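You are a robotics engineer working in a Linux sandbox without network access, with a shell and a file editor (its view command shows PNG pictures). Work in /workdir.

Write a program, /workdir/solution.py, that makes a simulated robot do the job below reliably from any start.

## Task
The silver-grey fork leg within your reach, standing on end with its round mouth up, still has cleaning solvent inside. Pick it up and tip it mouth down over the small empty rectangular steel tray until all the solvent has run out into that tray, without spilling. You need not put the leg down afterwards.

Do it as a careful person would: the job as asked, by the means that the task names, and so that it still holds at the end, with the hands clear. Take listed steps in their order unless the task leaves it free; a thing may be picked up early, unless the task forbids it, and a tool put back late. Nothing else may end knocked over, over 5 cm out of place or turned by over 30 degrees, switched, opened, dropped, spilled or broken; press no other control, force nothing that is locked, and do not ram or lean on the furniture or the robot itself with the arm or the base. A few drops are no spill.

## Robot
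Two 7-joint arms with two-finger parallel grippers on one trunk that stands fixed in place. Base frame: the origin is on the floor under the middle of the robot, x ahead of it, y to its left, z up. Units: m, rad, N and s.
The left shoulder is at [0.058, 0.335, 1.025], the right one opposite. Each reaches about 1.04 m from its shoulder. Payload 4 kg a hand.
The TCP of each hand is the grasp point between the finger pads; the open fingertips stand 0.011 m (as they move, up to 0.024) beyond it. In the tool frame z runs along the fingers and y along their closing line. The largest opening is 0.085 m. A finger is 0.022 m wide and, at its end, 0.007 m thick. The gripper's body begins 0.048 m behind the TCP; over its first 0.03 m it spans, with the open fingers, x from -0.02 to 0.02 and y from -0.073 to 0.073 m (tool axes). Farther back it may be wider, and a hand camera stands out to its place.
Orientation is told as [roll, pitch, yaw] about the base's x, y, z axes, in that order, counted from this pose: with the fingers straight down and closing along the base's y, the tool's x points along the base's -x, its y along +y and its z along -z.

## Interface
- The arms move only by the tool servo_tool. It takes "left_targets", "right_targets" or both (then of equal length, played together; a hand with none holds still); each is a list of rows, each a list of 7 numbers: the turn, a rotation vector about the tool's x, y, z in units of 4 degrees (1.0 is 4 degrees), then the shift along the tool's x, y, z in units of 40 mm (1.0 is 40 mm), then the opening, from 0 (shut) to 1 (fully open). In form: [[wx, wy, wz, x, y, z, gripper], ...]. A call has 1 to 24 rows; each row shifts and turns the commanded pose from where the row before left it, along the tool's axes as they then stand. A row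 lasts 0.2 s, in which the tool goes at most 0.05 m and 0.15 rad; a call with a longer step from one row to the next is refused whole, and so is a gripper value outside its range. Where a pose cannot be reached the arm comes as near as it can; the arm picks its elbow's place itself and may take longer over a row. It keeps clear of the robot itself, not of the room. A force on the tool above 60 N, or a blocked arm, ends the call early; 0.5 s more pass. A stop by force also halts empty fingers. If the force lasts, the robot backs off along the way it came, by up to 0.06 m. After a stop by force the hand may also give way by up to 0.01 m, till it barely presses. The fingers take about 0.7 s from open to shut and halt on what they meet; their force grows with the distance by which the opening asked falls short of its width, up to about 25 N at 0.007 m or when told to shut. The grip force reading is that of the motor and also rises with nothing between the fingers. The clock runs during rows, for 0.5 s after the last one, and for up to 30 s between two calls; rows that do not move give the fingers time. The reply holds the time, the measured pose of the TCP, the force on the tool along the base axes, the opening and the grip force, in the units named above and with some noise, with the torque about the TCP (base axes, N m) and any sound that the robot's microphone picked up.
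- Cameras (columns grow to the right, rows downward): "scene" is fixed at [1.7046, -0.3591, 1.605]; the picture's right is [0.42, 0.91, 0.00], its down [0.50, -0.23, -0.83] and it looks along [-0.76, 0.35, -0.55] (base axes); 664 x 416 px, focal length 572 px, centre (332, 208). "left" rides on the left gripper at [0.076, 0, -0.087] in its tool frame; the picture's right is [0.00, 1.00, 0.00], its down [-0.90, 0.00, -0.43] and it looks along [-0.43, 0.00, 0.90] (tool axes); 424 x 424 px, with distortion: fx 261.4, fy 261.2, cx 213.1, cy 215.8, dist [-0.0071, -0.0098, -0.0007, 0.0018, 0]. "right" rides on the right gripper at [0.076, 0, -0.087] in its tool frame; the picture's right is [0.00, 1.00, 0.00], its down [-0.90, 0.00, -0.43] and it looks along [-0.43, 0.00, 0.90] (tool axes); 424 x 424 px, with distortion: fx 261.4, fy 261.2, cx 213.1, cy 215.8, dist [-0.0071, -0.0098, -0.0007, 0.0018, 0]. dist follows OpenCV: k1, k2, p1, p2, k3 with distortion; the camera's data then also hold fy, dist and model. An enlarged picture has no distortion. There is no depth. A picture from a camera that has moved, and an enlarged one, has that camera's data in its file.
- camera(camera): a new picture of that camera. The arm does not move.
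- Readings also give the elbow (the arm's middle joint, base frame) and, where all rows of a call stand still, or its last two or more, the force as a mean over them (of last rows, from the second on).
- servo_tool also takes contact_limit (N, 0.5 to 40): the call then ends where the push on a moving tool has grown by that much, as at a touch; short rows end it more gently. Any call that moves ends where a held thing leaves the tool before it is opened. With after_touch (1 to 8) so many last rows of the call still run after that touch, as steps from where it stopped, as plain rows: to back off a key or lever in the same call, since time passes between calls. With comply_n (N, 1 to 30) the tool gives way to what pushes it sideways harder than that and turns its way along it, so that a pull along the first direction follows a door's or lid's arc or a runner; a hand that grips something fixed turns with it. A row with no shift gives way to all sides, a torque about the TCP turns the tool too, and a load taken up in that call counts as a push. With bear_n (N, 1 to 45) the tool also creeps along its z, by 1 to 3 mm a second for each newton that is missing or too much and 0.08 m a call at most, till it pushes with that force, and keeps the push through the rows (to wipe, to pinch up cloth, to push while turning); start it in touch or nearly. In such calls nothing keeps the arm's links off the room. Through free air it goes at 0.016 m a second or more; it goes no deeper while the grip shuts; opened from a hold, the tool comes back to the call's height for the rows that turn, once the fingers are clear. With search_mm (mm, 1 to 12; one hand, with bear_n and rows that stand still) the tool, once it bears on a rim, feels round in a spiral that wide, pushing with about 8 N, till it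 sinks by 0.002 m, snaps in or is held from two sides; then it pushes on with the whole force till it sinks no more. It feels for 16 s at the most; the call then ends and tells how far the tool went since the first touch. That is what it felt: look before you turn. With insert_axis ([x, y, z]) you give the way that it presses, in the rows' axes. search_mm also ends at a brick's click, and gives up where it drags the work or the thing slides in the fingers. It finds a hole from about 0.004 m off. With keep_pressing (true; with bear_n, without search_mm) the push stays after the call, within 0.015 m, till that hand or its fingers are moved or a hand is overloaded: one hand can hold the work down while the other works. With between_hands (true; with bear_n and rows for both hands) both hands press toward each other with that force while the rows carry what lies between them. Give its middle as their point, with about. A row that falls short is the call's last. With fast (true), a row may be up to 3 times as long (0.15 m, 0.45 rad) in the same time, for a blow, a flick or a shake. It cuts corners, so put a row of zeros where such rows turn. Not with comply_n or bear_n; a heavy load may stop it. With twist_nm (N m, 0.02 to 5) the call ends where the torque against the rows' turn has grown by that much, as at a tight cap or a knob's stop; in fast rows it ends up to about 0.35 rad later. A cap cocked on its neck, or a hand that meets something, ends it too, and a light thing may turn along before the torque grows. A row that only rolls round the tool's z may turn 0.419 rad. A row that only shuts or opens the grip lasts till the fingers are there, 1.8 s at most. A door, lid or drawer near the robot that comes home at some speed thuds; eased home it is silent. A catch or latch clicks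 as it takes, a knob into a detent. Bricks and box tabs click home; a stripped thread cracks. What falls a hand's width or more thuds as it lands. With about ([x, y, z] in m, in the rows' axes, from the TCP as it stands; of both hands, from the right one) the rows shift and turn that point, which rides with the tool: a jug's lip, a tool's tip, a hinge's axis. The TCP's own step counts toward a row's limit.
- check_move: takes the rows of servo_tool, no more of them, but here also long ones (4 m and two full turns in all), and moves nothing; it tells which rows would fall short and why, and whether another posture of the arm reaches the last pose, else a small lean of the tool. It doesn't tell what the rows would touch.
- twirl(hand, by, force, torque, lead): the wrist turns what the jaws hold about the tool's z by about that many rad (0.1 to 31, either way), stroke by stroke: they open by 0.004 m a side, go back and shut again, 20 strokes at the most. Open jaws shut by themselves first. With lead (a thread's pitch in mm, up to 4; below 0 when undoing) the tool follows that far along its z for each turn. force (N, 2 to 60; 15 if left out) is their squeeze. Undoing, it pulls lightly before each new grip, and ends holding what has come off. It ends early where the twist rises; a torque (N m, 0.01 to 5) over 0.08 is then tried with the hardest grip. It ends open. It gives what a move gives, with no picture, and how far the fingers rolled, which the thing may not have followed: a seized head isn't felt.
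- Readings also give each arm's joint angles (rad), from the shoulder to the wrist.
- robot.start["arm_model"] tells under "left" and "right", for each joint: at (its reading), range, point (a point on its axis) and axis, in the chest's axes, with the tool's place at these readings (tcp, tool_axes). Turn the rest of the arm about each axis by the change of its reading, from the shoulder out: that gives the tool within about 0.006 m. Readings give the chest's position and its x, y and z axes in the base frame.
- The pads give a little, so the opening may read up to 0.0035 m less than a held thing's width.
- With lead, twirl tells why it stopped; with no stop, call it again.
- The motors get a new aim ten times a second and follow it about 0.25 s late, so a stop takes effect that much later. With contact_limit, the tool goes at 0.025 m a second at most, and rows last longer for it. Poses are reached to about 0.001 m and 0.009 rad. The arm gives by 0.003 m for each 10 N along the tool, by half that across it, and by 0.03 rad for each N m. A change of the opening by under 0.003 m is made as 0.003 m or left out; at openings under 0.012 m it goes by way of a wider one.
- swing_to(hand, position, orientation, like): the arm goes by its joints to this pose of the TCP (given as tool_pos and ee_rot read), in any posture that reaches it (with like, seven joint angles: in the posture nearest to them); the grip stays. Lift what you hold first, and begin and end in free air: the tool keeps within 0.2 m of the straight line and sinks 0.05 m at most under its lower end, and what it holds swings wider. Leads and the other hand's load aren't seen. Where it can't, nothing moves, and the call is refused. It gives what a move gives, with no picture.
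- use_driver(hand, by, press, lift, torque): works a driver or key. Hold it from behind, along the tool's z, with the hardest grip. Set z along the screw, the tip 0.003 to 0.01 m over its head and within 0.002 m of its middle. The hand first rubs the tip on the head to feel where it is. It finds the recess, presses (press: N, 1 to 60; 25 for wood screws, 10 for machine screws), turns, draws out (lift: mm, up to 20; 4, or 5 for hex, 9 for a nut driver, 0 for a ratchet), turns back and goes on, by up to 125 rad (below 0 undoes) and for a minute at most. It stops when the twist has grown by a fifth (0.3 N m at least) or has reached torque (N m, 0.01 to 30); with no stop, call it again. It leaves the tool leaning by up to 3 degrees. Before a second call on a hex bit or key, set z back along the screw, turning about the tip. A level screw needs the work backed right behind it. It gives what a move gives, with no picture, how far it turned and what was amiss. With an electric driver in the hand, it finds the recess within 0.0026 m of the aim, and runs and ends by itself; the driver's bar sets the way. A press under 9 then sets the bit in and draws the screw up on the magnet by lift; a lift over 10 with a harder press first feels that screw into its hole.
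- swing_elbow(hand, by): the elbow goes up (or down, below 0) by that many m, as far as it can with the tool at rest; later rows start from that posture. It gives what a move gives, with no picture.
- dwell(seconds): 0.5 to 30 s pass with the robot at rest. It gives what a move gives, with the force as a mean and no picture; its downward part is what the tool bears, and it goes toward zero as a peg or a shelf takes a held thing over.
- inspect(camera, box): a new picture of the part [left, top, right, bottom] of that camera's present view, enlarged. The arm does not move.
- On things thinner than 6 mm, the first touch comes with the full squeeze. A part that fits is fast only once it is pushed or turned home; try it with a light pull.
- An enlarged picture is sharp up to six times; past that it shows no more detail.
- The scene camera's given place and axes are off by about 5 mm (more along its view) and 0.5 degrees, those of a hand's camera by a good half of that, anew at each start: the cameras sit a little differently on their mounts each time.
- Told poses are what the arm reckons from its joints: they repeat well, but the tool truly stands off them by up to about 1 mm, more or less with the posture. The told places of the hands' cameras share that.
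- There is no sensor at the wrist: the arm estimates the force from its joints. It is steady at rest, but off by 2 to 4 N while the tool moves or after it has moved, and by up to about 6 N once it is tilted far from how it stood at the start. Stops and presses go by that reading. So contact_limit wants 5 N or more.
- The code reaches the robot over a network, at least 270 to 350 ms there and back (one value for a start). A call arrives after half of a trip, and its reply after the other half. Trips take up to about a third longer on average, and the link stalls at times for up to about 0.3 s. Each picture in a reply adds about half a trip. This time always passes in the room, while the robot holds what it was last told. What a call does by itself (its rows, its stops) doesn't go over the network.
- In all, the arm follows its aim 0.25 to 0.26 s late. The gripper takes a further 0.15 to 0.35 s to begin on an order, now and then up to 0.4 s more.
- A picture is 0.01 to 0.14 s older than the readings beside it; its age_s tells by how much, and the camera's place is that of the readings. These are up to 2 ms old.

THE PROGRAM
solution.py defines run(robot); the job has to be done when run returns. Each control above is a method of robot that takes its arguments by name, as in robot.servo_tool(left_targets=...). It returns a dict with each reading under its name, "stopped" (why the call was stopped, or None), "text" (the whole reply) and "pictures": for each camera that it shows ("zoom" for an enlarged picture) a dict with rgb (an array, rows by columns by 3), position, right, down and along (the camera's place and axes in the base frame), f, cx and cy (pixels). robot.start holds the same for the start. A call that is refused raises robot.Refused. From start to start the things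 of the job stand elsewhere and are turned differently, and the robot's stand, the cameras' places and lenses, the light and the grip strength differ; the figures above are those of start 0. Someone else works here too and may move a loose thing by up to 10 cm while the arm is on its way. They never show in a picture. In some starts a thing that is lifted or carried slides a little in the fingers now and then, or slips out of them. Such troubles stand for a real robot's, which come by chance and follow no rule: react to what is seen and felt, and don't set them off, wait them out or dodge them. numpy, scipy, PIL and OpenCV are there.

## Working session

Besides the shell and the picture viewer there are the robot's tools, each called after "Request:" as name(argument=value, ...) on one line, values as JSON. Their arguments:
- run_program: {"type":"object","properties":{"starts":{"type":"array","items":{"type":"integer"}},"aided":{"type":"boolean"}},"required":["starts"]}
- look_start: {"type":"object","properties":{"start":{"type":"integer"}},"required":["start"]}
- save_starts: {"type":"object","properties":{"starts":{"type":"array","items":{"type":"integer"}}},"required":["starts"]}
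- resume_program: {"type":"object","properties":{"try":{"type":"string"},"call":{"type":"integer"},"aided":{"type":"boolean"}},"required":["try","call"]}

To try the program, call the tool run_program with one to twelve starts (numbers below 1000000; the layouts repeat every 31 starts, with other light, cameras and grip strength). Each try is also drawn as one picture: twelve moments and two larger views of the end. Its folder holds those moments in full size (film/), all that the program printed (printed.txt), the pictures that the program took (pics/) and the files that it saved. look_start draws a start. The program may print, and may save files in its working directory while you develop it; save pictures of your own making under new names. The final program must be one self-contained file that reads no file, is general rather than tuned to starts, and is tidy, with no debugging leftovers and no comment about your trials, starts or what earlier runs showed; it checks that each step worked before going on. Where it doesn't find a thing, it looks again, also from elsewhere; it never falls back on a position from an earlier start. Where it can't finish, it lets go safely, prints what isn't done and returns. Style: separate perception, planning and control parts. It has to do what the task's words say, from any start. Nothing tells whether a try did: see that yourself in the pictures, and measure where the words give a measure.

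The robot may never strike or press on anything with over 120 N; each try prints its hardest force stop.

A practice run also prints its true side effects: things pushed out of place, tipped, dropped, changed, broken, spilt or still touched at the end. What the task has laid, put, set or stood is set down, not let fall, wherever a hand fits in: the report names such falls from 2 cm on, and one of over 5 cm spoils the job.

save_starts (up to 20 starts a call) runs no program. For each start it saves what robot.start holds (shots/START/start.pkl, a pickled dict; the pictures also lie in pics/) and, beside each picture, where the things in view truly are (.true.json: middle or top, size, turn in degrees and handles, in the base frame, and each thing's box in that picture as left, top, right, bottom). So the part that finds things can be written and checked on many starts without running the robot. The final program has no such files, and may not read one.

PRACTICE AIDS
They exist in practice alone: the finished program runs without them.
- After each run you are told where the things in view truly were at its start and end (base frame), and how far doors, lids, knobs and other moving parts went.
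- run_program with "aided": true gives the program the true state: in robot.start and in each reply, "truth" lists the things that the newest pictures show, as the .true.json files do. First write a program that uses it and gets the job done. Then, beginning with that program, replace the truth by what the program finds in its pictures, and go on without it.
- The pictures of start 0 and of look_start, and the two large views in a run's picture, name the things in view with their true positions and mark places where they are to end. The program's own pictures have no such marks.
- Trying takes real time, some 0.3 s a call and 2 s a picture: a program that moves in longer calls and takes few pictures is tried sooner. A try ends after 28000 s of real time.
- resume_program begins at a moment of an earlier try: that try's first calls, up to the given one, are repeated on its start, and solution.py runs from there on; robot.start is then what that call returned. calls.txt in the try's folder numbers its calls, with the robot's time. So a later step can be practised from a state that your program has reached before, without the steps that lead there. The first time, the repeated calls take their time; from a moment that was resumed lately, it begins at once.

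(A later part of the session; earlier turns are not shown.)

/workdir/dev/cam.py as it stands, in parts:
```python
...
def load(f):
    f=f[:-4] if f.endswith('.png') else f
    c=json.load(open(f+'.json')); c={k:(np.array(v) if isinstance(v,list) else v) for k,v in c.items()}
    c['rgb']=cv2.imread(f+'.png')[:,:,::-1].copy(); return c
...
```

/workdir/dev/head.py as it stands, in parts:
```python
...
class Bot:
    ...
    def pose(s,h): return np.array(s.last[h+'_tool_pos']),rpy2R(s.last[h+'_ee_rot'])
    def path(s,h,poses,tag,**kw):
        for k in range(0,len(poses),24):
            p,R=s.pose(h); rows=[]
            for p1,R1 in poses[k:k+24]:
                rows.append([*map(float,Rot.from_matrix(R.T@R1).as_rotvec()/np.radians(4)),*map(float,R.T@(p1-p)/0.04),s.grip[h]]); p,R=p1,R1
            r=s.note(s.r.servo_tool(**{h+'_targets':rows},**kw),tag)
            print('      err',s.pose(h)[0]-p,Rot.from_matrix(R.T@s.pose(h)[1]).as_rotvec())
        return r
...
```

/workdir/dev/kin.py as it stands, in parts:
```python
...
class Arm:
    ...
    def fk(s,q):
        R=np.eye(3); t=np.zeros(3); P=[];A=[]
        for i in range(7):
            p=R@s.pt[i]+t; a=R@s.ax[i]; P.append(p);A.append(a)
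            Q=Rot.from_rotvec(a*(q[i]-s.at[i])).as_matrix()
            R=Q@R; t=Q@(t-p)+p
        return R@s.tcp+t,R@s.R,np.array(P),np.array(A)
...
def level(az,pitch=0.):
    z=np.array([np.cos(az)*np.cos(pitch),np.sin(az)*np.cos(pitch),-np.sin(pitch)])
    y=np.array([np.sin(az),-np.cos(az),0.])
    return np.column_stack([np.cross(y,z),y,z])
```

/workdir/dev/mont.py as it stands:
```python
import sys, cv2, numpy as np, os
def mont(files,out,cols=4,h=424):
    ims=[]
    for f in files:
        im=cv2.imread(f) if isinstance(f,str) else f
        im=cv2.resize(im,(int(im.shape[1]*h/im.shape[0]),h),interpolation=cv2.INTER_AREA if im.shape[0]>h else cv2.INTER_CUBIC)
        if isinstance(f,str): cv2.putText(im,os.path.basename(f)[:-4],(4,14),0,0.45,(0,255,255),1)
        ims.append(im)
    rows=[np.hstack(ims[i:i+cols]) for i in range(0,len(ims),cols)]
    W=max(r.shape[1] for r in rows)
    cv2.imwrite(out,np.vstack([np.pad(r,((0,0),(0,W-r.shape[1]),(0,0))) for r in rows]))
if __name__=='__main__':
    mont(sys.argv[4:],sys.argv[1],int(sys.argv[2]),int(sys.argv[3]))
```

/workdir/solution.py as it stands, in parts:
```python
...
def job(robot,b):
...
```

```bash
cd /workdir; grep -v "^cam\|('fork\|inhand\|stops so far" runs/005_start2/printed.txt | sed 's/stop stopped in \(row [0-9]*\).*measured one/BLOCK \1/; s/ M \[[^]]*\]//' | awk '/^ /{printf "%s\n",$0;next}{printf "%s",$0}' | cut -c1-230 | sed -n 3,30p
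```

```text
pre 0.12 t 24.2 stop None p [0.8529, 0.1091, 0.9465] F [0.7, 1.9, 2.1] o 0.0851 0.0 q [-0.157, 1.199, -0.621, 1.566, 0.293, -0.976, 0.428]      err [-0.0015 -0.001   0.    ] [ 0.0001 -0.0015  0.001 ]
pre 0.06 t 27.3 stop None p [0.9101, 0.0875, 0.9461] F [0.2, 1.7, 1.8] o 0.0851 0.0 q [-0.087, 1.262, -0.613, 1.312, 0.305, -0.813, 0.386]      err [ 0.0002  0.0002 -0.0004] [-0.0009 -0.0015  0.001 ]
pre 0 t 29.0 stop None p [0.9655, 0.0653, 0.947] F [0.7, 3.5, 0.4] o 0.0851 0.1 q [-0.009, 1.353, -0.611, 1.018, 0.346, -0.644, 0.326]      err [0.0001 0.0008 0.0005] [ 0.0033  0.0031 -0.0022]
close t 31.4 stop None p [0.9657, 0.0662, 0.9473] F [1.5, 3.7, 0.4] o 0.0363 38.1 q [-0.009, 1.351, -0.611, 1.018, 0.344, -0.646, 0.326]lift t 33.4 stop None p [0.9638, 0.0627, 0.9479] F [2.3, 3.0, -6.0] o 0.0363 37.5 q [-0.005, 1
lift t 35.7 BLOCK row 5 p [0.9631, 0.0661, 0.9483] F [2.5, 1.3, -3.7] o 0.0363 37.1 q [-0.014, 1.314, -0.611, 1.042, 0.295, -0.581, 0.333]      err [-0.0023  0.0016 -0.0532] [ 0.0003 -0.0501 -0.0245]
carry t 38.9 stop None p [0.9018, -0.0413, 1.0037] F [2.4, 2.4, -4.3] o 0.0373 37.6 q [0.127, 1.201, -0.599, 1.178, 0.108, -0.698, 0.466]      err [-0.0003 -0.0013  0.0022] [ 0.0007 -0.0004 -0.0038]
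fix t 41.4 stop None p [0.9022, -0.0404, 0.9994] F [1.2, 3.2, -5.1] o 0.0363 37.6 q [0.126, 1.206, -0.599, 1.178, 0.113, -0.698, 0.464]      err [ 0.0001  0.0006 -0.0021] [-0.0013 -0.0028 -0.0039]
tilt 30 t 43.9 stop None p [0.8956, -0.0545, 0.9855] F [2.2, 2.4, -5.2] o 0.0363 38.2 q [0.248, 1.176, -0.37, 1.182, 0.077, -0.742, 0.808]      err [-0.0001 -0.0002  0.0003] [-0.0011 -0.0021  0.0002]
fix t 44.9 stop None p [0.8954, -0.0544, 0.9842] F [1.1, 2.3, -5.3] o 0.0363 38.3 q [0.248, 1.182, -0.368, 1.182, 0.082, -0.756, 0.808]      err [-0.0003 -0.0001 -0.001 ] [0.0045 0.0039 0.0052]
tilt 55 t 47.2 stop None p [0.8832, -0.0753, 0.9199] F [1.0, 3.8, -4.9] o 0.0363 37.5 q [0.379, 1.255, -0.166, 1.164, 0.026, -0.824, 1.093]      err [-0.0017  0.0013 -0.0142] [-0.0154 -0.0075 -0.0072]
fix t 50.2 BLOCK row 1 p [0.883, -0.0761, 0.9114] F [1.9, 3.3, -5.1] o 0.0363 38.0 q [0.387, 1.265, -0.152, 1.159, 0.023, -0.82, 1.094]      err [-0.0019  0.0005 -0.0227] [-0.0235 -0.0134  0.0046]
tilt 70 t 52.6 stop None p [0.8867, -0.0667, 0.8764] F [1.3, 1.6, -4.5] o 0.0363 37.7 q [0.426, 1.33, -0.035, 1.126, 0.026, -0.867, 1.237]      err [-0.0022  0.0015 -0.0146] [-0.0173 -0.004  -0.002 ]
fix t 54.6 BLOCK row 1 p [0.8845, -0.0667, 0.8616] F [1.5, 1.6, -4.2] o 0.0363 38.3 q [0.431, 1.346, -0.026, 1.124, 0.021, -0.866, 1.234]      err [-0.0044  0.0015 -0.0294] [-0.0336 -0.0087 -0.0001]
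tilt 80 t 58.4 stop None p [0.8893, -0.0628, 0.8466] F [0.7, 0.7, -3.8] o 0.0363 37.9 q [0.459, 1.391, 0.054, 1.087, 0.007, -0.89, 1.339]      err [-0.0022  0.0002 -0.0122] [-0.0176 -0.0012 -0.0015]
fix t 60.4 BLOCK row 1 p [0.8887, -0.0606, 0.8412] F [-0.2, 0.3, -4.9] o 0.0363 37.6 q [0.464, 1.398, 0.063, 1.086, -0.005, -0.894, 1.342]      err [-0.0028  0.0024 -0.0176] [-0.0195 -0.0072  0.0035]
tilt 86 t 63.0 BLOCK row 6 p [0.8874, -0.0594, 0.8369] F [-0.1, 1.2, -4.7] o 0.0363 38.1 q [0.483, 1.398, 0.11, 1.096, -0.016, -0.888, 1.401]      err [-0.0048  0.0021 -0.0292] [-0.0335 -0.0043 -0.0003]
fix t 65.2 BLOCK row 2 p [0.8871, -0.0591, 0.8365] F [0.9, 2.3, -4.5] o 0.0363 37.8 q [0.489, 1.398, 0.119, 1.098, -0.019, -0.888, 1.4]      err [-0.0051  0.0024 -0.0296] [-0.0325 -0.0044  0.0057]
tilt 92 t 67.7 BLOCK row 6 p [0.8851, -0.0577, 0.8323] F [2.6, 4.1, -4.7] o 0.0363 37.9 q [0.51, 1.393, 0.171, 1.112, -0.026, -0.878, 1.457]      err [-0.0072  0.0036 -0.0457] [-0.0507  0.0026  0.0032]
fix t 71.3 BLOCK row 3 p [0.8857, -0.0578, 0.8395] F [-0.1, 2.7, -5.3] o 0.0363 38.1 q [0.517, 1.384, 0.182, 1.117, -0.03, -0.88, 1.452]      err [-0.0066  0.0035 -0.0385] [-0.0438  0.0006  0.0071]
tilt 100 t 73.5 BLOCK row 4 p [0.8837, -0.0583, 0.8399] F [0.2, 1.8, -6.2] o 0.0363 37.7 q [0.552, 1.375, 0.248, 1.133, -0.054, -0.862, 1.536]      err [-0.0078  0.0047 -0.0502] [-0.0588  0.0056  0.0016]
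fix t 75.9 BLOCK row 3 p [0.8855, -0.0598, 0.8511] F [0.8, 0.4, -5.4] o 0.0363 38.0 q [0.553, 1.367, 0.258, 1.131, -0.042, -0.866, 1.522]      err [-0.006   0.0032 -0.039 ] [-0.0428  0.0115  0.0017]
tilt 120 t 78.1 stop None p [0.8814, -0.0742, 0.8899] F [1.8, 2.4, -8.3] o 0.0361 37.8 q [0.656, 1.318, 0.417, 1.166, -0.105, -0.826, 1.763]      err [-0.0035  0.0024 -0.0279] [-0.0304  0.0144  0.0037]
fix t 80.8 stop None p [0.8862, -0.0786, 0.9381] F [2.4, 1.6, -3.6] o 0.0361 38.2 q [0.654, 1.274, 0.424, 1.161, -0.099, -0.843, 1.756]      err [ 0.0013 -0.002   0.0203] [ 0.0296 -0.0115 -0.0014]
tilt 150 t 84.3 stop None p [0.865, -0.1183, 0.9463] F [1.1, 1.5, -6.1] o 0.0361 37.5 q [0.829, 1.285, 0.642, 1.178, -0.213, -0.733, 2.152]      err [0.0005 0.0003 0.0009] [-0.004  -0.0001 -0.0052]
dwell t 88.7 stop None p [0.865, -0.1183, 0.9464] F [0.8, 1.4, -6.3] o 0.0361 37.3 q [0.829, 1.285, 0.642, 1.178, -0.213, -0.733, 2.152]
```

View /workdir/runs/005_start2/film.png

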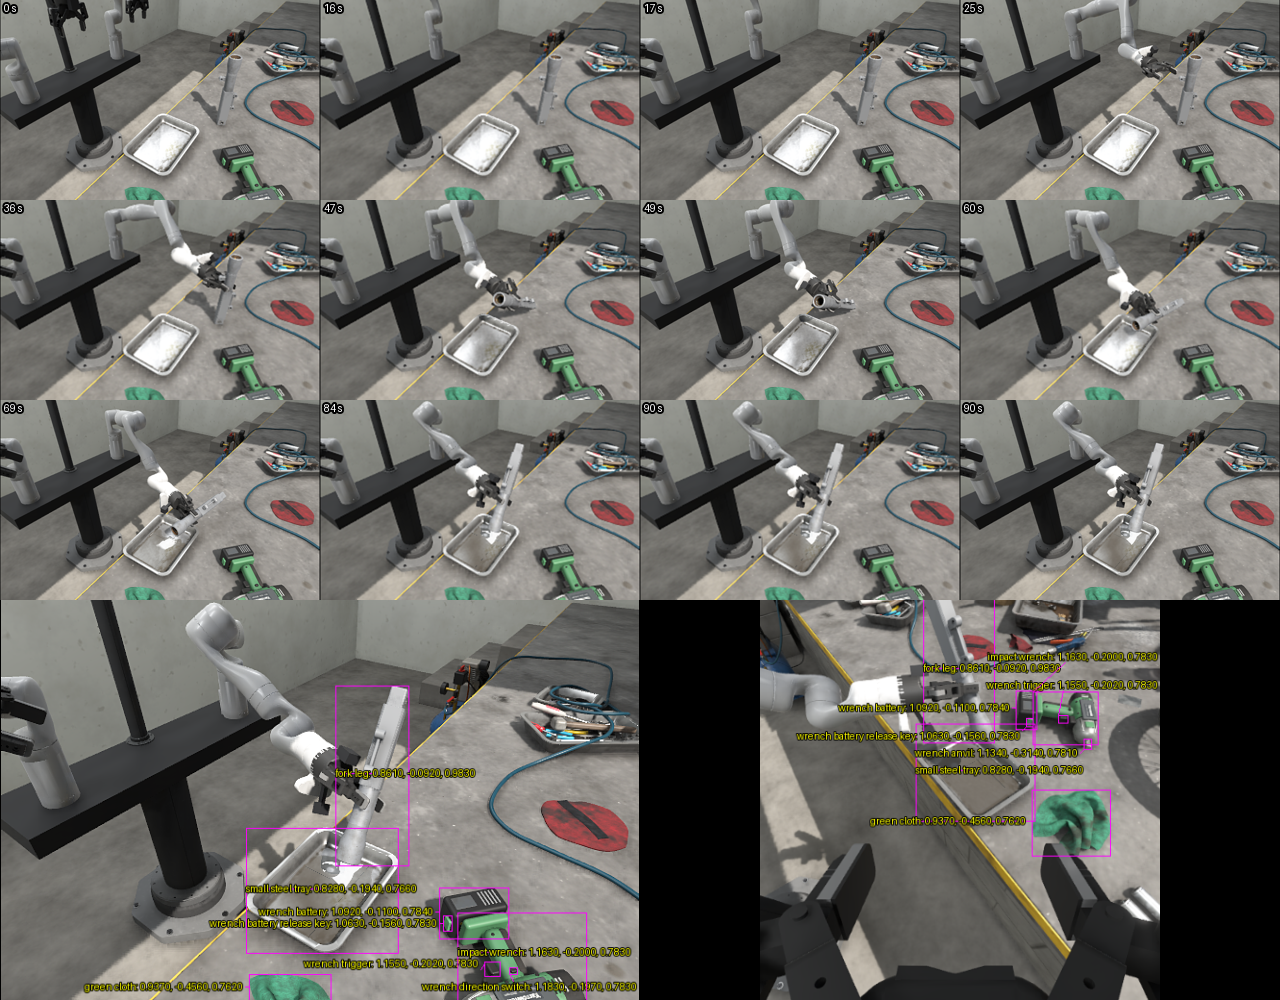

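```bash
cd /workdir; cat >> dev/kin.py <<'EOF'
def torque(A,q,load=0.62):
    p,R,P,ax=A.fk(q)
    S,E,W=P[1],P[3],P[5]
    pts=[S+(E-S)*0.24,S+(E-S)*0.78,E+(W-E)*0.25,E+(W-E)*0.86,W+(p-W)*0.14,W+(p-W)*0.44,W+(p-W)*0.72,p]
    m=[1.16,1.16,0.93,0.68,0.68,0.5,1.05,load]; first=[1,2,3,4,5,6,6,6]
    return np.array([sum(mi*np.cross(x-P[j],[0,0,-9.81])@ax[j] for mi,x,f in zip(m,pts,first) if f>=j) for j in range(7)])
EOF
python3 - <<'EOF'
import sys,pickle,re; sys.path.insert(0,'dev')
from kin import *
np.set_printoptions(precision=1,suppress=True,linewidth=200)
for run,i in [('004_start0',0),('005_start2',2),('005_start4',4),('005_start3',3)]:
    A=Arm(pickle.load(open(f'shots/{i}/start.pkl','rb')),'left')
    L=open(f'runs/{run}/printed.txt').read().split('\n'); o=[]
    for k,l in enumerate(L):
        if l.startswith(('lift','carry','tilt','fix','pre 0 ')):
            q=eval(l.split(' q ')[1]); e=[x for x in L[k+1:k+6] if ' err ' in x][0]; ez=float(re.findall(r'-?\d+\.\d*',e)[2])
            o.append('%s %.1f(%d)'%(l.split(' t ')[0],torque(A,q,0 if l.startswith('pre') else 0.62)[1],ez*1000))
    print(run,' | '.join(o))
# effect of the elbow's swivel
A=Arm(pickle.load(open('shots/0/start.pkl','rb')),'left')
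def ik3(p,R,q3):
    B=Arm(pickle.load(open('shots/0/start.pkl','rb')),'left'); B.rng[2]=[q3,q3]
    q=np.array([0.3*q3,1.2,q3,1.2,0,-0.8,-q3*0.5])
    from scipy.optimize import least_squares
    def f(x):
        q=np.insert(x,2,q3); pp,RR,_,_=B.fk(q); return np.r_[pp-p,0.3*Rot.from_matrix(RR@R.T).as_rotvec()]
    r=least_squares(f,np.delete(q,2)); return np.insert(r.x,2,q3),r.cost
for reach in (0.85,0.9,0.95,1.0):
  for daz in (-25,0,25):
    o=[]
    for q3 in (-1.9,-1.5,-1.0,-0.5,0,0.5,1.0,1.5):
        q,c=ik3(np.array([0.058+reach,0.335,0.95]),level(np.radians(daz)),q3); t=torque(A,q); o.append('%5.1f/%4.1f'%(t[1],abs(t[2])) if c<1e-8 else '    --    ')
    print(reach,'%3d'%daz,*o)
EOF
```

```text
004_start0 pre 0 19.9(0) | lift 22.9(0) | carry 31.2(0) | tilt 40 30.8(1) | tilt 60 31.2(0) | tilt 70 31.6(0) | tilt 76 31.8(0) | tilt 80 31.9(0) | tilt 84 32.0(0) | tilt 88 32.0(0) | tilt 92 32.1(0) | tilt 100 32.2(0) | tilt 120 32.5(0) | tilt 150 33.1(0)
005_start2 pre 0 29.4(0) | lift 34.8(-18) | lift 34.7(-53) | carry 33.6(2) | fix 33.6(-2) | tilt 30 34.2(0) | fix 34.2(-1) | tilt 55 34.7(-14) | fix 34.7(-22) | tilt 70 34.9(-14) | fix 34.9(-29) | tilt 80 35.0(-12) | fix 35.0(-17) | tilt 86 34.9(-29) | fix 34.9(-29) | tilt 92 34.8(-45) | fix 34.8(-38) | tilt 100 34.6(-50) | fix 34.7(-39) | tilt 120 34.3(-27) | fix 34.5(20) | tilt 150 33.7(0)
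005_start4 pre 0 -16.9(0) | lift -18.7(-1) | lift -18.8(0) | carry -30.5(1) | fix -30.5(0) | tilt 30 -30.9(0) | fix -31.0(0) | tilt 55 -30.9(1) | fix -30.8(0) | tilt 70 -31.0(0) | fix -31.0(0) | tilt 80 -31.0(0) | fix -31.0(0) | tilt 86 -31.1(0) | fix -31.1(0) | tilt 92 -31.2(0) | fix -31.1(0) | tilt 100 -31.1(-1) | fix -31.1(0) | tilt 120 -30.9(-7) | fix -30.9(-6) | tilt 150 -30.9(-32)
005_start3 pre 0 -16.9(0) | lift -18.8(0) | lift -18.9(0) | carry -28.8(0) | fix -28.8(0) | tilt 30 -29.2(0) | fix -29.1(1) | tilt 55 -29.5(0) | fix -29.5(0) | tilt 70 -29.7(0) | fix -29.7(0) | tilt 80 -29.9(0) | fix -29.8(0) | tilt 86 -29.9(0) | fix -29.9(0) | tilt 92 -29.9(0) | fix -29.8(0) | tilt 100 -29.8(0) | fix -29.8(0) | tilt 120 -29.6(-3) | fix -29.6(-2) | tilt 150 -29.6(-28)
0.85 -25  28.4/13.8  28.2/15.5  29.3/13.9  31.1/ 9.3  32.5/ 3.5  32.6/ 2.5  31.8/ 7.7  30.9/10.4
0.85   0  28.4/12.1  28.4/14.0  29.5/12.1  31.0/ 6.8  31.7/ 0.6  31.0/ 5.7  29.2/11.4  27.7/14.2
0.85  25  31.3/ 8.6  31.3/10.1  31.9/ 8.3  32.6/ 3.5  32.4/ 2.3  31.0/ 8.2  28.9/13.3  27.4/15.7
0.9 -25  31.5/12.9  31.3/14.2  32.1/12.8  33.5/ 8.8  34.5/ 3.5  34.7/ 2.0  34.1/ 6.7  33.4/ 9.0
0.9   0  31.1/11.6  31.0/13.2  31.9/11.5  33.2/ 6.6  33.8/ 0.6  33.1/ 5.5  31.6/10.9  30.4/13.5
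0.9  25  33.7/ 7.5  33.8/ 8.7  34.2/ 7.2  34.7/ 3.0  34.5/ 2.3  33.4/ 7.8  31.7/12.4  30.5/14.6
0.95 -25  34.7/10.7  34.6/11.6  35.1/10.6  35.9/ 7.7  36.6/ 3.6  36.8/ 0.8  36.5/ 4.5  36.1/ 6.4
0.95   0  34.0/10.3  33.9/11.5  34.5/10.1  35.4/ 6.0  35.9/ 0.6  35.4/ 5.0  34.2/ 9.7  33.3/12.0
0.95  25  36.3/ 5.2  36.3/ 6.0  36.6/ 4.9  36.8/ 1.9  36.6/ 2.3  35.8/ 6.8  34.7/10.5  33.9/12.2
1.0 -25  38.5/ 4.0  38.4/ 4.3  38.5/ 4.4  38.5/ 4.2  38.6/ 3.6  38.7/ 2.7  38.7/ 1.6  38.7/ 0.9
1.0   0  37.0/ 7.6  36.9/ 8.4  37.2/ 7.5  37.7/ 4.6  37.9/ 0.6  37.7/ 3.6  37.0/ 7.2  36.5/ 9.0
1.0  25  38.6/ 1.1  38.6/ 0.8  38.7/ 0.8  38.6/ 1.3  38.6/ 2.3  38.4/ 3.7  38.2/ 5.0  38.0/ 5.8
```

```bash
cd /workdir; cat >> dev/kin.py <<'EOF'
def follow(A,q,poses,W=np.ones(7),lam=1e-3):
    Q=[];E=[]
    q=np.array(q,float)
    for p,R in poses:
        for k in range(8):
            pp,RR,P,ax=A.fk(q)
            e=np.r_[p-pp,0.3*Rot.from_matrix(R@RR.T).as_rotvec()]
            if np.linalg.norm(e)<2e-4: break
            J=np.vstack([np.cross(ax,pp-P).T,0.3*ax.T])*W
            dq=W*(J.T@np.linalg.solve(J@J.T+lam*np.eye(6),e))
            q=np.clip(q+dq,A.rng[:,0],A.rng[:,1])
        Q.append(q);E.append(np.linalg.norm(e))
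    return np.array(Q),np.array(E)
def line(a,b,v=0.02,w=0.07):
    (p,R),(p1,R1)=a,b; rv=Rot.from_matrix(R.T@R1).as_rotvec()
    n=int(np.ceil(max(np.linalg.norm(p1-p)/v,np.linalg.norm(rv)/w,1)))
    return [(p+(p1-p)*k/n,R@Rot.from_rotvec(rv*k/n).as_matrix()) for k in range(1,n+1)]
EOF
python3 - <<'EOF'
import sys,pickle,re; sys.path.insert(0,'dev')
from kin import *
np.set_printoptions(precision=2,suppress=True,linewidth=200)
for run,i in [('004_start0',0),('005_start2',2),('005_start5',5)]:
    A=Arm(pickle.load(open(f'shots/{i}/start.pkl','rb')),'left')
    L=[l for l in open(f'runs/{run}/printed.txt').read().split('\n') if l.startswith(('swing left','near','pre 0.12','pre 0 ','carry','tilt 40','tilt 30','tilt 70','tilt 100','tilt 150'))]
    Q=[np.array(eval(l.split(' q ')[1])) for l in L]
    for l,a,b in zip(L[1:],Q,Q[1:]):
        q,e=follow(A,a,line(A.fk(a)[:2],A.fk(b)[:2]))
        print(run[-1],'%-9s'%l.split(' t ')[0],'real',b,'pred',q[-1])
EOF
```

```text
0 pre 0.12  real [-1.15  1.71 -1.37  2.09  0.36 -0.67  1.4 ] pred [-1.15  1.75 -1.41  2.09  0.3  -0.66  1.49]
0 pre 0     real [-0.89  1.7  -1.42  1.76  0.34 -0.59  1.35] pred [-0.89  1.7  -1.43  1.76  0.33 -0.58  1.36]
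0 carry     real [ 0.02  1.57 -1.43  1.3   0.05 -0.97  1.4 ] pred [ 0.01  1.59 -1.46  1.3   0.07 -0.97  1.44]
0 tilt 40   real [-0.09  1.45 -1.13  1.35  0.1  -0.9   1.75] pred [-0.09  1.45 -1.12  1.35  0.1  -0.9   1.74]
0 tilt 70   real [-0.07  1.48 -0.86  1.29  0.26 -0.93  1.94] pred [-0.08  1.48 -0.87  1.29  0.27 -0.92  1.96]
0 tilt 100  real [-0.01  1.39 -0.66  1.3   0.21 -0.95  2.27] pred [-0.    1.38 -0.65  1.3   0.21 -0.95  2.27]
0 tilt 150  real [ 0.36  1.16 -0.12  1.35 -0.08 -0.94  2.77] pred [ 0.26  1.19 -0.32  1.34 -0.04 -0.95  2.94]
2 near      real [ 0.07  0.54 -0.23  1.24 -0.13  0.38  0.29] pred [ 0.07  0.54 -0.23  1.24 -0.13  0.38  0.29]
2 pre 0.12  real [-0.16  1.2  -0.62  1.57  0.29 -0.98  0.43] pred [-0.15  1.2  -0.61  1.57  0.29 -0.98  0.42]
2 pre 0     real [-0.01  1.35 -0.61  1.02  0.35 -0.64  0.33] pred [-0.01  1.36 -0.63  1.02  0.35 -0.64  0.34]
2 carry     real [ 0.13  1.2  -0.6   1.18  0.11 -0.7   0.47] pred [ 0.13  1.2  -0.6   1.18  0.11 -0.7   0.47]
2 tilt 30   real [ 0.25  1.18 -0.37  1.18  0.08 -0.74  0.81] pred [ 0.25  1.17 -0.36  1.18  0.08 -0.74  0.8 ]
2 tilt 70   real [ 0.43  1.33 -0.04  1.13  0.03 -0.87  1.24] pred [ 0.41  1.33 -0.06  1.13  0.03 -0.87  1.26]
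2 tilt 100  real [ 0.55  1.38  0.25  1.13 -0.05 -0.86  1.54] pred [ 0.52  1.37  0.18  1.13 -0.04 -0.86  1.59]
2 tilt 150  real [ 0.83  1.28  0.64  1.18 -0.21 -0.73  2.15] pred [ 0.82  1.28  0.63  1.18 -0.21 -0.73  2.16]
5 near      real [ 0.14  0.27  0.8   1.72 -1.32  0.88  1.55] pred [ 0.19  0.28  0.88  1.72 -1.34  0.91  1.56]
5 pre 0.12  real [-0.17  1.03  0.45  2.04 -2.53  1.7   2.77] pred [-0.16  1.03  0.47  2.04 -2.54  1.7   2.75]
5 pre 0     real [-0.07  1.08  0.4   1.71 -2.66  1.39  2.66] pred [-0.07  1.08  0.39  1.71 -2.66  1.39  2.66]
5 carry     real [ 0.43  0.97  0.36  1.67 -3.04  1.07  2.79] pred [ 0.38  0.96  0.28  1.67 -3.04  1.06  2.86]
5 tilt 30   real [ 0.58  1.04  0.59  1.68 -3.06  1.1   3.06] pred [ 0.58  1.04  0.6   1.68 -3.05  1.1   3.05]
```

```bash
cd /workdir; cat > dev/logs.py <<'EOF'
import pickle,glob,cv2,numpy as np
from mont import mont
def L(run): return pickle.load(open(run+'/log.pkl','rb'))
def img(e,label=''):
    im=e['pic']['rgb'][:,:,::-1].copy(); cv2.putText(im,label+' '+e['tag'][4:],(4,20),0,0.7,(0,255,255),2); return im
EOF
python3 - <<'EOF'
import sys; sys.path.insert(0,'dev')
from logs import *
ims=[]
for tag in ('cam closed','cam carried','cam tilt55'):
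  for i in (1,2,3,4,5,8):
    ims+=[img(e,str(i)) for e in L(f'runs/005_start{i}') if e['tag']==tag and e['name']=='left']
mont(ims,'dev/a.png',6,300)
EOF
```

```text
(no output)
```

View /workdir/dev/a.png

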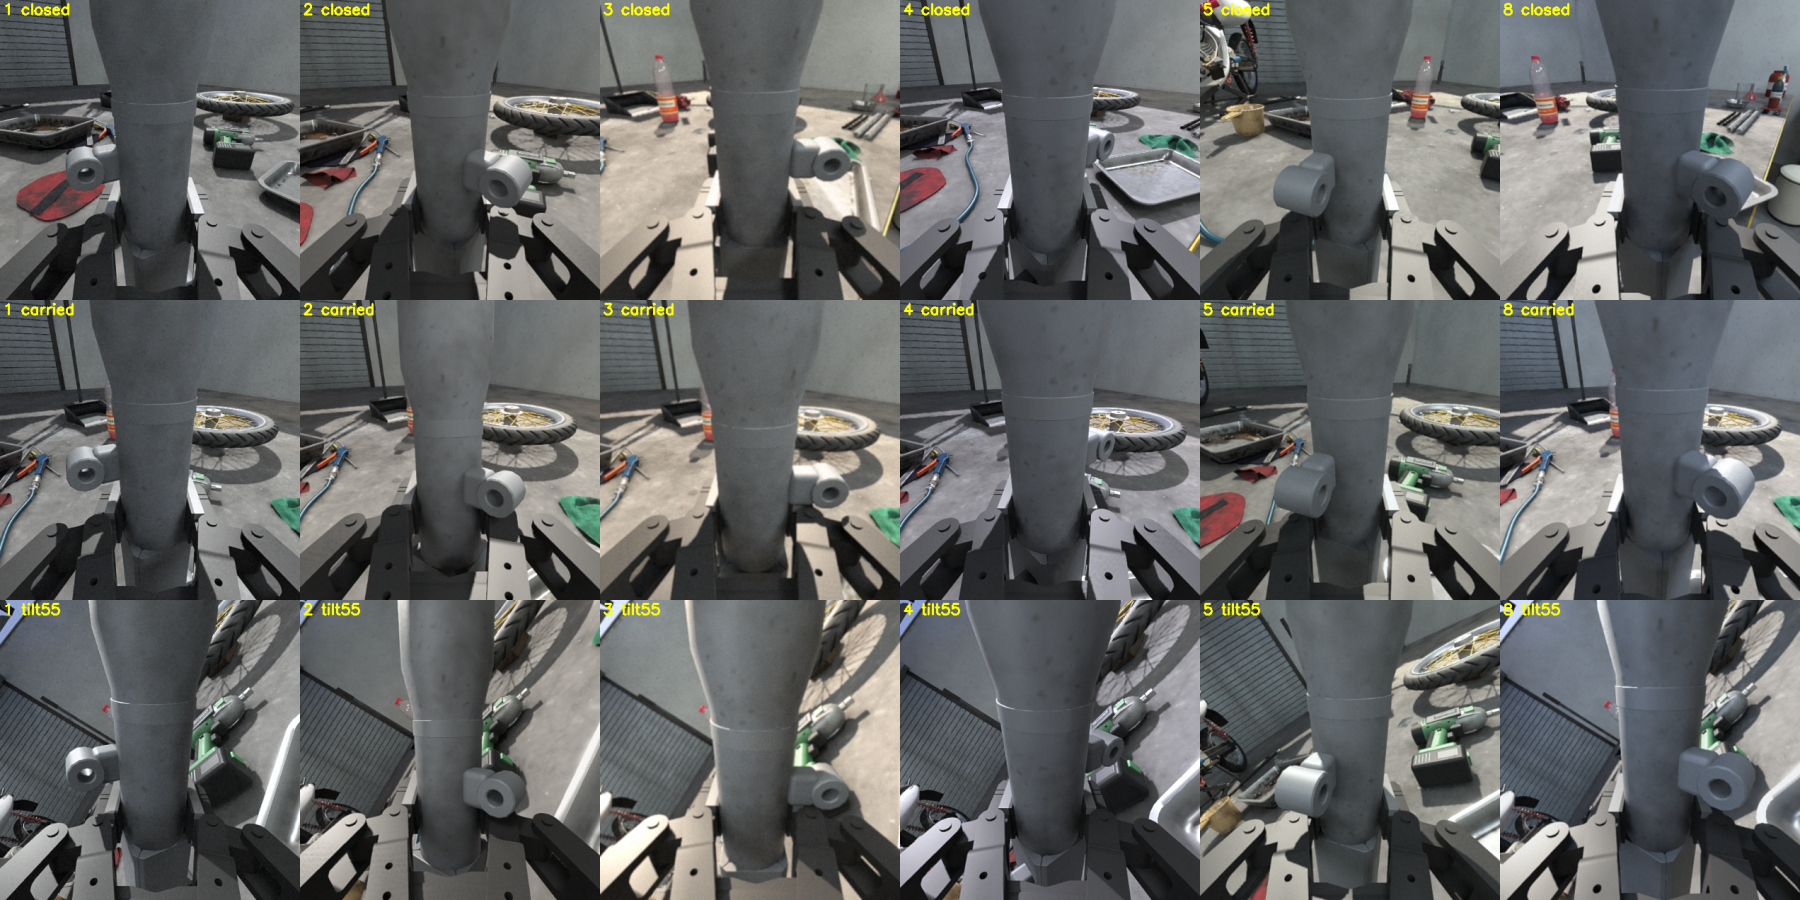

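```bash
cd /workdir; mkdir -p src; cat > src/a_head.py <<'EOF'
"""Pick up the fork leg and drain its solvent into the small steel tray.

Perception fits edge models of the leg and of the tray to the camera pictures.
Planning picks a hand, an approach and an arm posture that carry through the whole job.
Control moves the arms, and checks each step before it takes the next.
"""
import itertools
import warnings
from dataclasses import dataclass

import cv2
import numpy as np
from scipy.spatial.transform import Rotation

UP = np.array([0.0, 0.0, 1.0])
HANDS = {"left": 1, "right": -1}

# The workplace and the two things, in metres. Heights on the leg count from its foot.
BENCH_Z = 0.75
LEG_LENGTH = 0.324
NECK_RADIUS = 0.019
CUP_RADIUS = 0.0245
BORE_RADIUS = 0.0185
GRIP_HEIGHT = 0.1965
TRAY_HALF = np.array([0.1025, 0.1405])
TRAY_HEIGHT = 0.033


class Trouble(Exception):
    """A step did not work."""


def unit(v):
    return v / np.linalg.norm(v, axis=-1, keepdims=True)


def turn(rotvec):
    return Rotation.from_rotvec(rotvec).as_matrix()


def heading(angle):
    return np.array([np.cos(angle), np.sin(angle), 0.0])


@dataclass
class Pose:
    """A place and three axes, the columns of a rotation matrix."""
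    pos: np.ndarray
    axes: np.ndarray

    def __matmul__(self, other):
        return Pose(self.pos + self.axes @ other.pos, self.axes @ other.axes)

    def inverse(self):
        return Pose(-self.axes.T @ self.pos, self.axes.T)

    def shifted(self, by):
        return Pose(self.pos + by, self.axes)

    def backed(self, by):
        return self.shifted(-by * self.axes[:, 2])

    def gap(self, other):
        """The distance and the angle to another pose."""
        return (np.linalg.norm(other.pos - self.pos),
                Rotation.from_matrix(self.axes.T @ other.axes).magnitude())

    def line_to(self, other, steps):
        spin = Rotation.from_matrix(self.axes.T @ other.axes).as_rotvec()
        return [Pose(self.pos + s * (other.pos - self.pos), self.axes @ turn(s * spin))
                for s in np.arange(1, steps + 1) / steps]


EOF
cat > src/c_plan.py <<'EOF'
# ------------------------------------------------------------------ planning

CAMERA_IN_TOOL = np.array([0.076, 0.0, -0.087])
CAMERA_DIP = np.radians(25.5)
CLEAR_Z = BENCH_Z + LEG_LENGTH + 0.14    # a hand may swing freely from this height up
STAND_OFF = 0.15
CARRY_LIFT = TRAY_HEIGHT + 0.045
FULL_TILT = np.radians(155)
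SHOULDER_TORQUE = 34.0                   # N m that the shoulder bears, by the masses below
# Mass in kg, the stretch it sits on (upper arm, forearm, hand) and how far along it.
ARM_MASSES = [(2.32, 0, 0.51), (0.93, 1, 0.25), (0.68, 1, 0.86), (0.68, 2, 0.14),
              (0.50, 2, 0.44), (1.05, 2, 0.72), (0.62, 2, 1.0)]
MOUTH_IN_TOOL = np.array([LEG_LENGTH - GRIP_HEIGHT, 0.0, 0.0])


def tool_axes(azimuth, dip=0.0):
    """Fingers along the azimuth and dipped below level, with the camera on top."""
    z = np.cos(dip) * heading(azimuth) - np.sin(dip) * UP
    y = heading(azimuth - np.pi / 2)
    return np.column_stack([np.cross(y, z), y, z])


def camera_pose(place, azimuth, dip):
    """The tool pose that puts its camera at a place, looking that way."""
    axes = tool_axes(azimuth, dip - CAMERA_DIP)
    return Pose(np.asarray(place) - axes @ CAMERA_IN_TOOL, axes)


def lookout_pose(side, choice=0):
    """Places from which a hand's camera overlooks the bench, the usual one first."""
    x, y, z, azimuth, dip = [(0.56, 0.54, 1.34, -52, 54), (0.50, 0.25, 1.42, 0, 62),
                             (0.72, 0.60, 1.38, -75, 58)][choice]
    return camera_pose([x, side * y, z], np.radians(side * azimuth), np.radians(dip))


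def grasp_pose(foot, azimuth):
    return Pose(foot + GRIP_HEIGHT * UP, tool_axes(azimuth))


def hover_pose(foot, azimuth):
    """Above and short of the leg, with its mouth and its whole length in view."""
    place = foot - STAND_OFF * heading(azimuth)
    return Pose(np.array([place[0], place[1], CLEAR_Z]), tool_axes(azimuth, np.radians(18)))


def pour_pose(spot, azimuth, side, tilt, mouth=MOUTH_IN_TOOL):
    """The tool pose that holds the mouth over a spot, as low as foot and fingers allow."""
    axes = tool_axes(azimuth) @ turn([0.0, 0.0, side * tilt])
    for_foot = np.interp(tilt, np.radians([40, 70]), [CARRY_LIFT, 0.06]) + LEG_LENGTH * np.cos(tilt)
    for_fingers = np.interp(tilt, np.radians([90, 140]), [0.13, 0.095])
    place = np.array([spot[0], spot[1], BENCH_Z + max(for_foot, for_fingers)])
    place -= 0.015 * side * tool_axes(azimuth)[:, 1]
    return Pose(place - axes @ mouth, axes)


class ArmModel:
    """Kinematics of one arm, for many postures at once."""

    def __init__(self, start, hand):
        model = start["arm_model"][hand]
        chest = Pose(np.array(start["chest position"]), np.array(start["chest axes"]).T)
        self.side = HANDS[hand]
        self.zero = np.array(model["at"])
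        self.low, self.high = np.array(model["range"]).T
        self.points = np.array(model["point"]) @ chest.axes.T + chest.pos
        self.axes = unit(np.array(model["axis"]) @ chest.axes.T)
        self.tool = chest @ Pose(np.array(model["tcp"]), np.array(model["tool_axes"]).T)
        self.shoulder = self.points[1]

    def bearing(self, place):
        return np.arctan2(place[1] - self.shoulder[1], place[0] - self.shoulder[0])

    def reach(self, place):
        return np.linalg.norm(place[:2] - self.shoulder[:2])

    def forward(self, joints):
        """The tool's place and axes, and a point on each joint's axis with that axis."""
        spin = np.tile(np.eye(3), (len(joints), 1, 1))
        shift = np.zeros((len(joints), 3))
        points, axes = [], []
        for point, axis, angle in zip(self.points, self.axes, (joints - self.zero).T):
            points.append(spin @ point + shift)
            axes.append(spin @ axis)
            spin = spin @ turn(np.outer(angle, axis))
            shift = points[-1] - spin @ point
        return (spin @ self.tool.pos + shift, spin @ self.tool.axes,
                np.stack(points, 1), np.stack(axes, 1))

    def solve(self, joints, poses, rounds=3, swivel=None):
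        """Moves each posture to its pose by the least joint motion, as the arm does.

        With swivel, the third joint, which sets the elbow's place, is drawn to that angle.
        """
        pos, axes = np.array([p.pos for p in poses]), np.array([p.axes for p in poses])
        for _ in range(rounds):
            at, frame, points, hinges = self.forward(joints)
            twist = Rotation.from_matrix(axes @ frame.transpose(0, 2, 1)).as_rotvec()
            error = np.hstack([pos - at, 0.3 * twist])
            jac = np.concatenate([np.cross(hinges, at[:, None] - points), 0.3 * hinges], 2)
            if swivel is not None:
                error = np.hstack([error, 0.05 * (swivel - joints[:, 2])[:, None]])
                jac = np.concatenate([jac, np.zeros((len(joints), 7, 1))], 2)
                jac[:, 2, 6] = 0.05
            normal = jac.transpose(0, 2, 1) @ jac + 3e-4 * np.eye(jac.shape[2])
            step = (jac @ np.linalg.solve(normal, error[..., None]))[..., 0]
            step /= np.maximum(1.0, np.abs(step).max(1, keepdims=True) / 0.4)
            joints = np.clip(joints + step, self.low, self.high)
        return joints, np.linalg.norm(error[:, :6], axis=1)

    def postures(self, poses, swivel):
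        """Postures that reach the poses with the upper arm forward and the wrist unwound."""
        seeds = np.array([[0.4 * s - self.side * self.bearing(p.pos), 1.0, s, 1.6, 0.0, -0.8, -s]
                          for p, s in zip(poses, swivel)])
        return self.solve(seeds, poses, 30, np.asarray(swivel))

    def ease(self, joints, loaded):
        """How far postures keep from every limit: below 0 is bad, 1 is comfortable."""
        at, _, points, hinges = self.forward(joints)
        knots = [points[:, 1], points[:, 3], points[:, 5], at]
        moment = sum(mass * (knots[k] + part * (knots[k + 1] - knots[k]) - knots[0])
                     for mass, k, part in (ARM_MASSES if loaded else ARM_MASSES[:-1]))
        torque = np.abs(np.sum(np.cross(moment, 9.81 * UP) * hinges[:, 1], 1))
        elbow = knots[1]
        margins = [(SHOULDER_TORQUE - torque) / 3.0,
                   np.minimum(joints - self.low, self.high - joints).min(1) / 0.45,
                   (joints[:, 1] - 0.1) / 0.3,
                   (-joints[:, 5] - 0.1) / 0.3,
                   (elbow[:, 2] - BENCH_Z - 0.12) / 0.08,
                   (np.linalg.norm(elbow[:, :2], axis=1) - 0.2) / 0.1]
        return np.minimum(np.min(margins, 0), 1.0)

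    def rehearse(self, joints, paths, loaded):
        """Follows one path from each posture: the last postures and the least ease on the way."""
        least = np.ones(len(joints))
        for poses in zip(*paths):
            joints, error = self.solve(joints, poses)
            least = np.minimum(least, np.minimum(self.ease(joints, loaded), 1.5 - error / 0.004))
        return joints, least


@dataclass
class GraspPlan:
    azimuth: float
    hover_joints: np.ndarray
    ease: float


@dataclass
class PourPlan:
    azimuth: float
    spot: np.ndarray


def pour_options(arm, tray):
    """Ways to pour, the best first; a spot short of the tray's middle spares a stretched arm."""
    bearing = arm.bearing(tray)
    return [PourPlan(bearing + arm.side * np.radians(skew), tray - short * heading(bearing))
            for short in (0.0, 0.025) for skew in (12, 24, 0)]


def pour_path(arm, begin, plan, from_tilt=0.0, mouth=MOUTH_IN_TOOL):
    poses = [pour_pose(plan.spot, plan.azimuth, arm.side, tilt, mouth)
             for tilt in np.linspace(from_tilt, FULL_TILT, 12)]
    return begin.line_to(poses[0], 6) + poses[1:]


def plan_pour(arm, joints, tool, tray, tilt, mouth):
    """The easiest way to pour, from the posture that the arm is in."""
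    options = pour_options(arm, tray)
    paths = [pour_path(arm, tool, option, tilt, mouth) for option in options]
    _, ease = arm.rehearse(np.tile(joints, (len(options), 1)), paths, True)
    off_middle = np.array([np.linalg.norm(option.spot - tray) for option in options])
    return options[np.argmax(np.minimum(ease, 0.6) - 8 * off_middle)]


def plan_grasp(arm, foot, tray):
    """The approach and elbow place that leave the most ease from hovering to the last drop."""
    skews, swivels = np.array(list(itertools.product(
        np.radians([0, -15, 15, -30, 30, -45, 45]), [-1.5, -1.1, -0.7, 0.4, 0.7, 1.1, 1.5]))).T
    azimuths = arm.bearing(foot) + arm.side * skews
    grasps = [grasp_pose(foot, azimuth) for azimuth in azimuths]
    joints, _ = arm.postures(grasps, swivels)
    ways_out = [grasp.line_to(grasp.backed(STAND_OFF), 4)
                + grasp.backed(STAND_OFF).line_to(hover_pose(foot, azimuth), 8)
                for grasp, azimuth in zip(grasps, azimuths)]
    hover_joints, approach = arm.rehearse(joints, ways_out, False)
    lifted = [grasp.shifted(CARRY_LIFT * UP) for grasp in grasps]
    joints, lift = arm.rehearse(joints, [g.line_to(up, 2) for g, up in zip(grasps, lifted)], True)
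    pour = np.max([arm.rehearse(joints, [pour_path(arm, up, option) for up in lifted], True)[1]
                   for option in pour_options(arm, tray)[:3]], 0)
    stages = np.array([approach, lift, pour])
    best = np.argmax(stages.min(0) + 0.15 * stages.mean(0) - 0.05 * np.abs(skews))
    return GraspPlan(azimuths[best], hover_joints[best], stages[:, best].min())


EOF
cat src/a_head.py src/c_plan.py > dev/plan_only.py
cat > dev/t_plan.py <<'EOF'
import sys,pickle,json,time; sys.path.insert(0,'dev')
from plan_only import *
np.set_printoptions(precision=2,suppress=True,linewidth=200)
for i in range(20):
    s=pickle.load(open(f'shots/{i}/start.pkl','rb')); T=json.load(open(f'shots/{i}/pics/000_scene.true.json'))['things']
    foot=np.array([*T[0]['centre'][:2],.75]); tray=np.array([*T[1]['centre'][:2],.75]); o=f'{i:2d}'
    for h in HANDS:
        A=ArmModel(s,h); t=time.time(); g=plan_grasp(A,foot,tray)
        gp=grasp_pose(foot,g.azimuth); pre=gp.backed(STAND_OFF)
        q,e1=A.rehearse(g.hover_joints[None],[hover_pose(foot,g.azimuth).line_to(pre,12)+pre.line_to(gp,5)],False)
        up=gp.shifted(CARRY_LIFT*UP); q2,e2=A.rehearse(q,[gp.line_to(up,2)],True)
        pp=plan_pour(A,q2[0],up,tray,0,MOUTH_IN_TOOL); q3,e3=A.rehearse(q2,[pour_path(A,up,pp)],True)
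        o+=f' | {h} r={A.reach(foot):.2f},{A.reach(tray):.2f} skew {np.degrees(g.azimuth-A.bearing(foot)):4.0f} q3 {q[0,2]:.1f}->{q3[0,2]:.1f} ease {g.ease:.2f} ({e1[0]:.2f} {e2[0]:.2f} {e3[0]:.2f}) pour {np.degrees(pp.azimuth-A.bearing(tray)):.0f} {np.linalg.norm(pp.spot-tray):.3f}'
    print(o,'%.1fs'%(time.time()-t))
EOF
python3 dev/t_plan.py
```

```text
 0 | left r=0.75,0.89 skew   45 q3 0.4->1.4 ease 0.50 (0.92 1.00 0.51) pour 12 0.000 | right r=1.00,0.82 skew    0 q3 -1.4->-0.3 ease -1.00 (0.94 -1.01 -0.17) pour 0 0.000 0.3s
 1 | left r=0.72,0.88 skew  -30 q3 -0.7->0.4 ease 0.48 (0.96 1.00 0.48) pour 12 0.000 | right r=0.92,0.70 skew    0 q3 -1.0->0.1 ease 0.46 (1.00 0.43 0.90) pour -12 0.000 0.3s
 2 | left r=0.95,0.93 skew    0 q3 1.0->2.1 ease -0.02 (0.80 0.02 0.13) pour 0 0.000 | right r=0.99,0.78 skew    0 q3 -1.4->-0.3 ease -0.82 (1.00 -0.83 -0.05) pour 0 0.000 0.3s
 3 | left r=0.68,0.88 skew  -45 q3 -0.7->0.4 ease 0.36 (1.00 1.00 0.68) pour 12 0.025 | right r=0.78,0.73 skew   30 q3 -0.8->0.5 ease 1.00 (1.00 1.00 1.00) pour -12 0.000 0.3s
 4 | left r=0.68,0.92 skew  -45 q3 0.4->1.4 ease 0.20 (0.21 0.81 0.23) pour 12 0.000 | right r=0.87,0.77 skew    0 q3 -1.1->0.1 ease 0.85 (1.00 1.00 0.78) pour -12 0.000 0.3s
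 5 | left r=0.77,0.82 skew  -30 q3 -0.8->0.4 ease 1.00 (1.00 1.00 1.00) pour 12 0.000 | right r=1.06,0.79 skew    0 q3 -0.6->0.3 ease -11.46 (-70.58 -22.87 -5.11) pour -24 0.000 0.3s
 6 | left r=0.74,0.90 skew  -30 q3 0.4->1.5 ease 0.43 (0.44 1.00 0.57) pour 12 0.000 | right r=0.83,0.80 skew   30 q3 -0.8->0.5 ease 1.00 (1.00 1.00 1.00) pour -12 0.000 0.3s
 7 | left r=0.75,0.87 skew  -30 q3 -0.7->0.5 ease 0.51 (1.00 1.00 0.50) pour 12 0.000 | right r=0.80,0.74 skew   30 q3 -0.8->0.5 ease 1.00 (1.00 1.00 1.00) pour -12 0.000 0.3s
 8 | left r=0.66,0.86 skew  -45 q3 -0.7->0.5 ease 0.62 (1.00 1.00 0.62) pour 12 0.000 | right r=0.74,0.70 skew   45 q3 -0.7->0.4 ease 1.00 (1.00 1.00 0.92) pour -12 0.000 0.3s
 9 | left r=0.79,0.88 skew   45 q3 0.4->1.4 ease 0.58 (1.00 1.00 0.58) pour 12 0.000 | right r=1.06,0.78 skew    0 q3 1.1->1.7 ease -11.40 (-10.27 -8.20 -8.97) pour -12 0.000 0.3s
10 | left r=0.71,0.82 skew  -45 q3 -0.7->0.4 ease 1.00 (1.00 1.00 1.00) pour 12 0.000 | right r=0.94,0.78 skew    0 q3 -1.5->-0.4 ease 0.13 (1.00 0.20 0.21) pour 0 0.000 0.3s
11 | left r=0.90,0.91 skew  -15 q3 0.7->1.8 ease 0.19 (1.00 0.17 0.42) pour 12 0.000 | right r=0.94,0.78 skew    0 q3 -1.0->0.1 ease 0.11 (1.00 0.08 0.61) pour -12 0.000 0.3s
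12 | left r=0.90,0.93 skew  -15 q3 0.7->1.9 ease 0.21 (1.00 0.19 0.42) pour 12 0.000 | right r=0.94,0.75 skew    0 q3 -1.0->0.1 ease 0.17 (1.00 0.13 0.75) pour -12 0.000 0.3s
13 | left r=0.87,0.85 skew  -30 q3 -0.8->0.5 ease 0.79 (1.00 0.94 0.79) pour 12 0.000 | right r=1.00,0.81 skew    0 q3 -1.4->-0.3 ease -0.91 (1.00 -0.92 -0.25) pour 0 0.000 0.3s
14 | left r=0.80,0.86 skew  -30 q3 0.4->1.4 ease 0.72 (0.73 1.00 0.75) pour 0 0.000 | right r=0.90,0.79 skew    0 q3 -1.1->0.1 ease 0.83 (1.00 0.80 0.73) pour -12 0.000 0.3s
15 | left r=0.83,0.85 skew  -30 q3 -0.8->0.5 ease 0.82 (1.00 1.00 0.82) pour 12 0.000 | right r=1.00,0.79 skew    0 q3 -1.4->-0.3 ease -0.99 (0.95 -0.99 -0.19) pour 0 0.000 0.3s
16 | left r=0.85,0.90 skew  -15 q3 0.7->1.7 ease 0.45 (0.91 0.84 0.43) pour 0 0.000 | right r=0.93,0.71 skew    0 q3 -1.0->0.1 ease 0.34 (1.00 0.31 0.87) pour -12 0.000 0.3s
17 | left r=0.79,0.81 skew  -30 q3 -0.8->0.4 ease 1.00 (1.00 1.00 1.00) pour 12 0.000 | right r=0.89,0.73 skew    0 q3 -1.1->0.0 ease 0.75 (1.00 0.91 0.76) pour -12 0.000 0.3s
18 | left r=0.72,0.83 skew  -45 q3 -0.7->0.4 ease 1.00 (1.00 1.00 1.00) pour 12 0.000 | right r=0.91,0.71 skew    0 q3 -1.1->0.1 ease 0.72 (1.00 0.69 0.84) pour -12 0.000 0.3s
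19 | left r=0.79,0.89 skew  -15 q3 0.7->1.6 ease 0.46 (0.48 1.00 0.47) pour 0 0.000 | right r=1.02,0.70 skew    0 q3 -1.4->-0.3 ease -1.37 (0.64 -1.37 0.00) pour 0 0.000 0.3s
```

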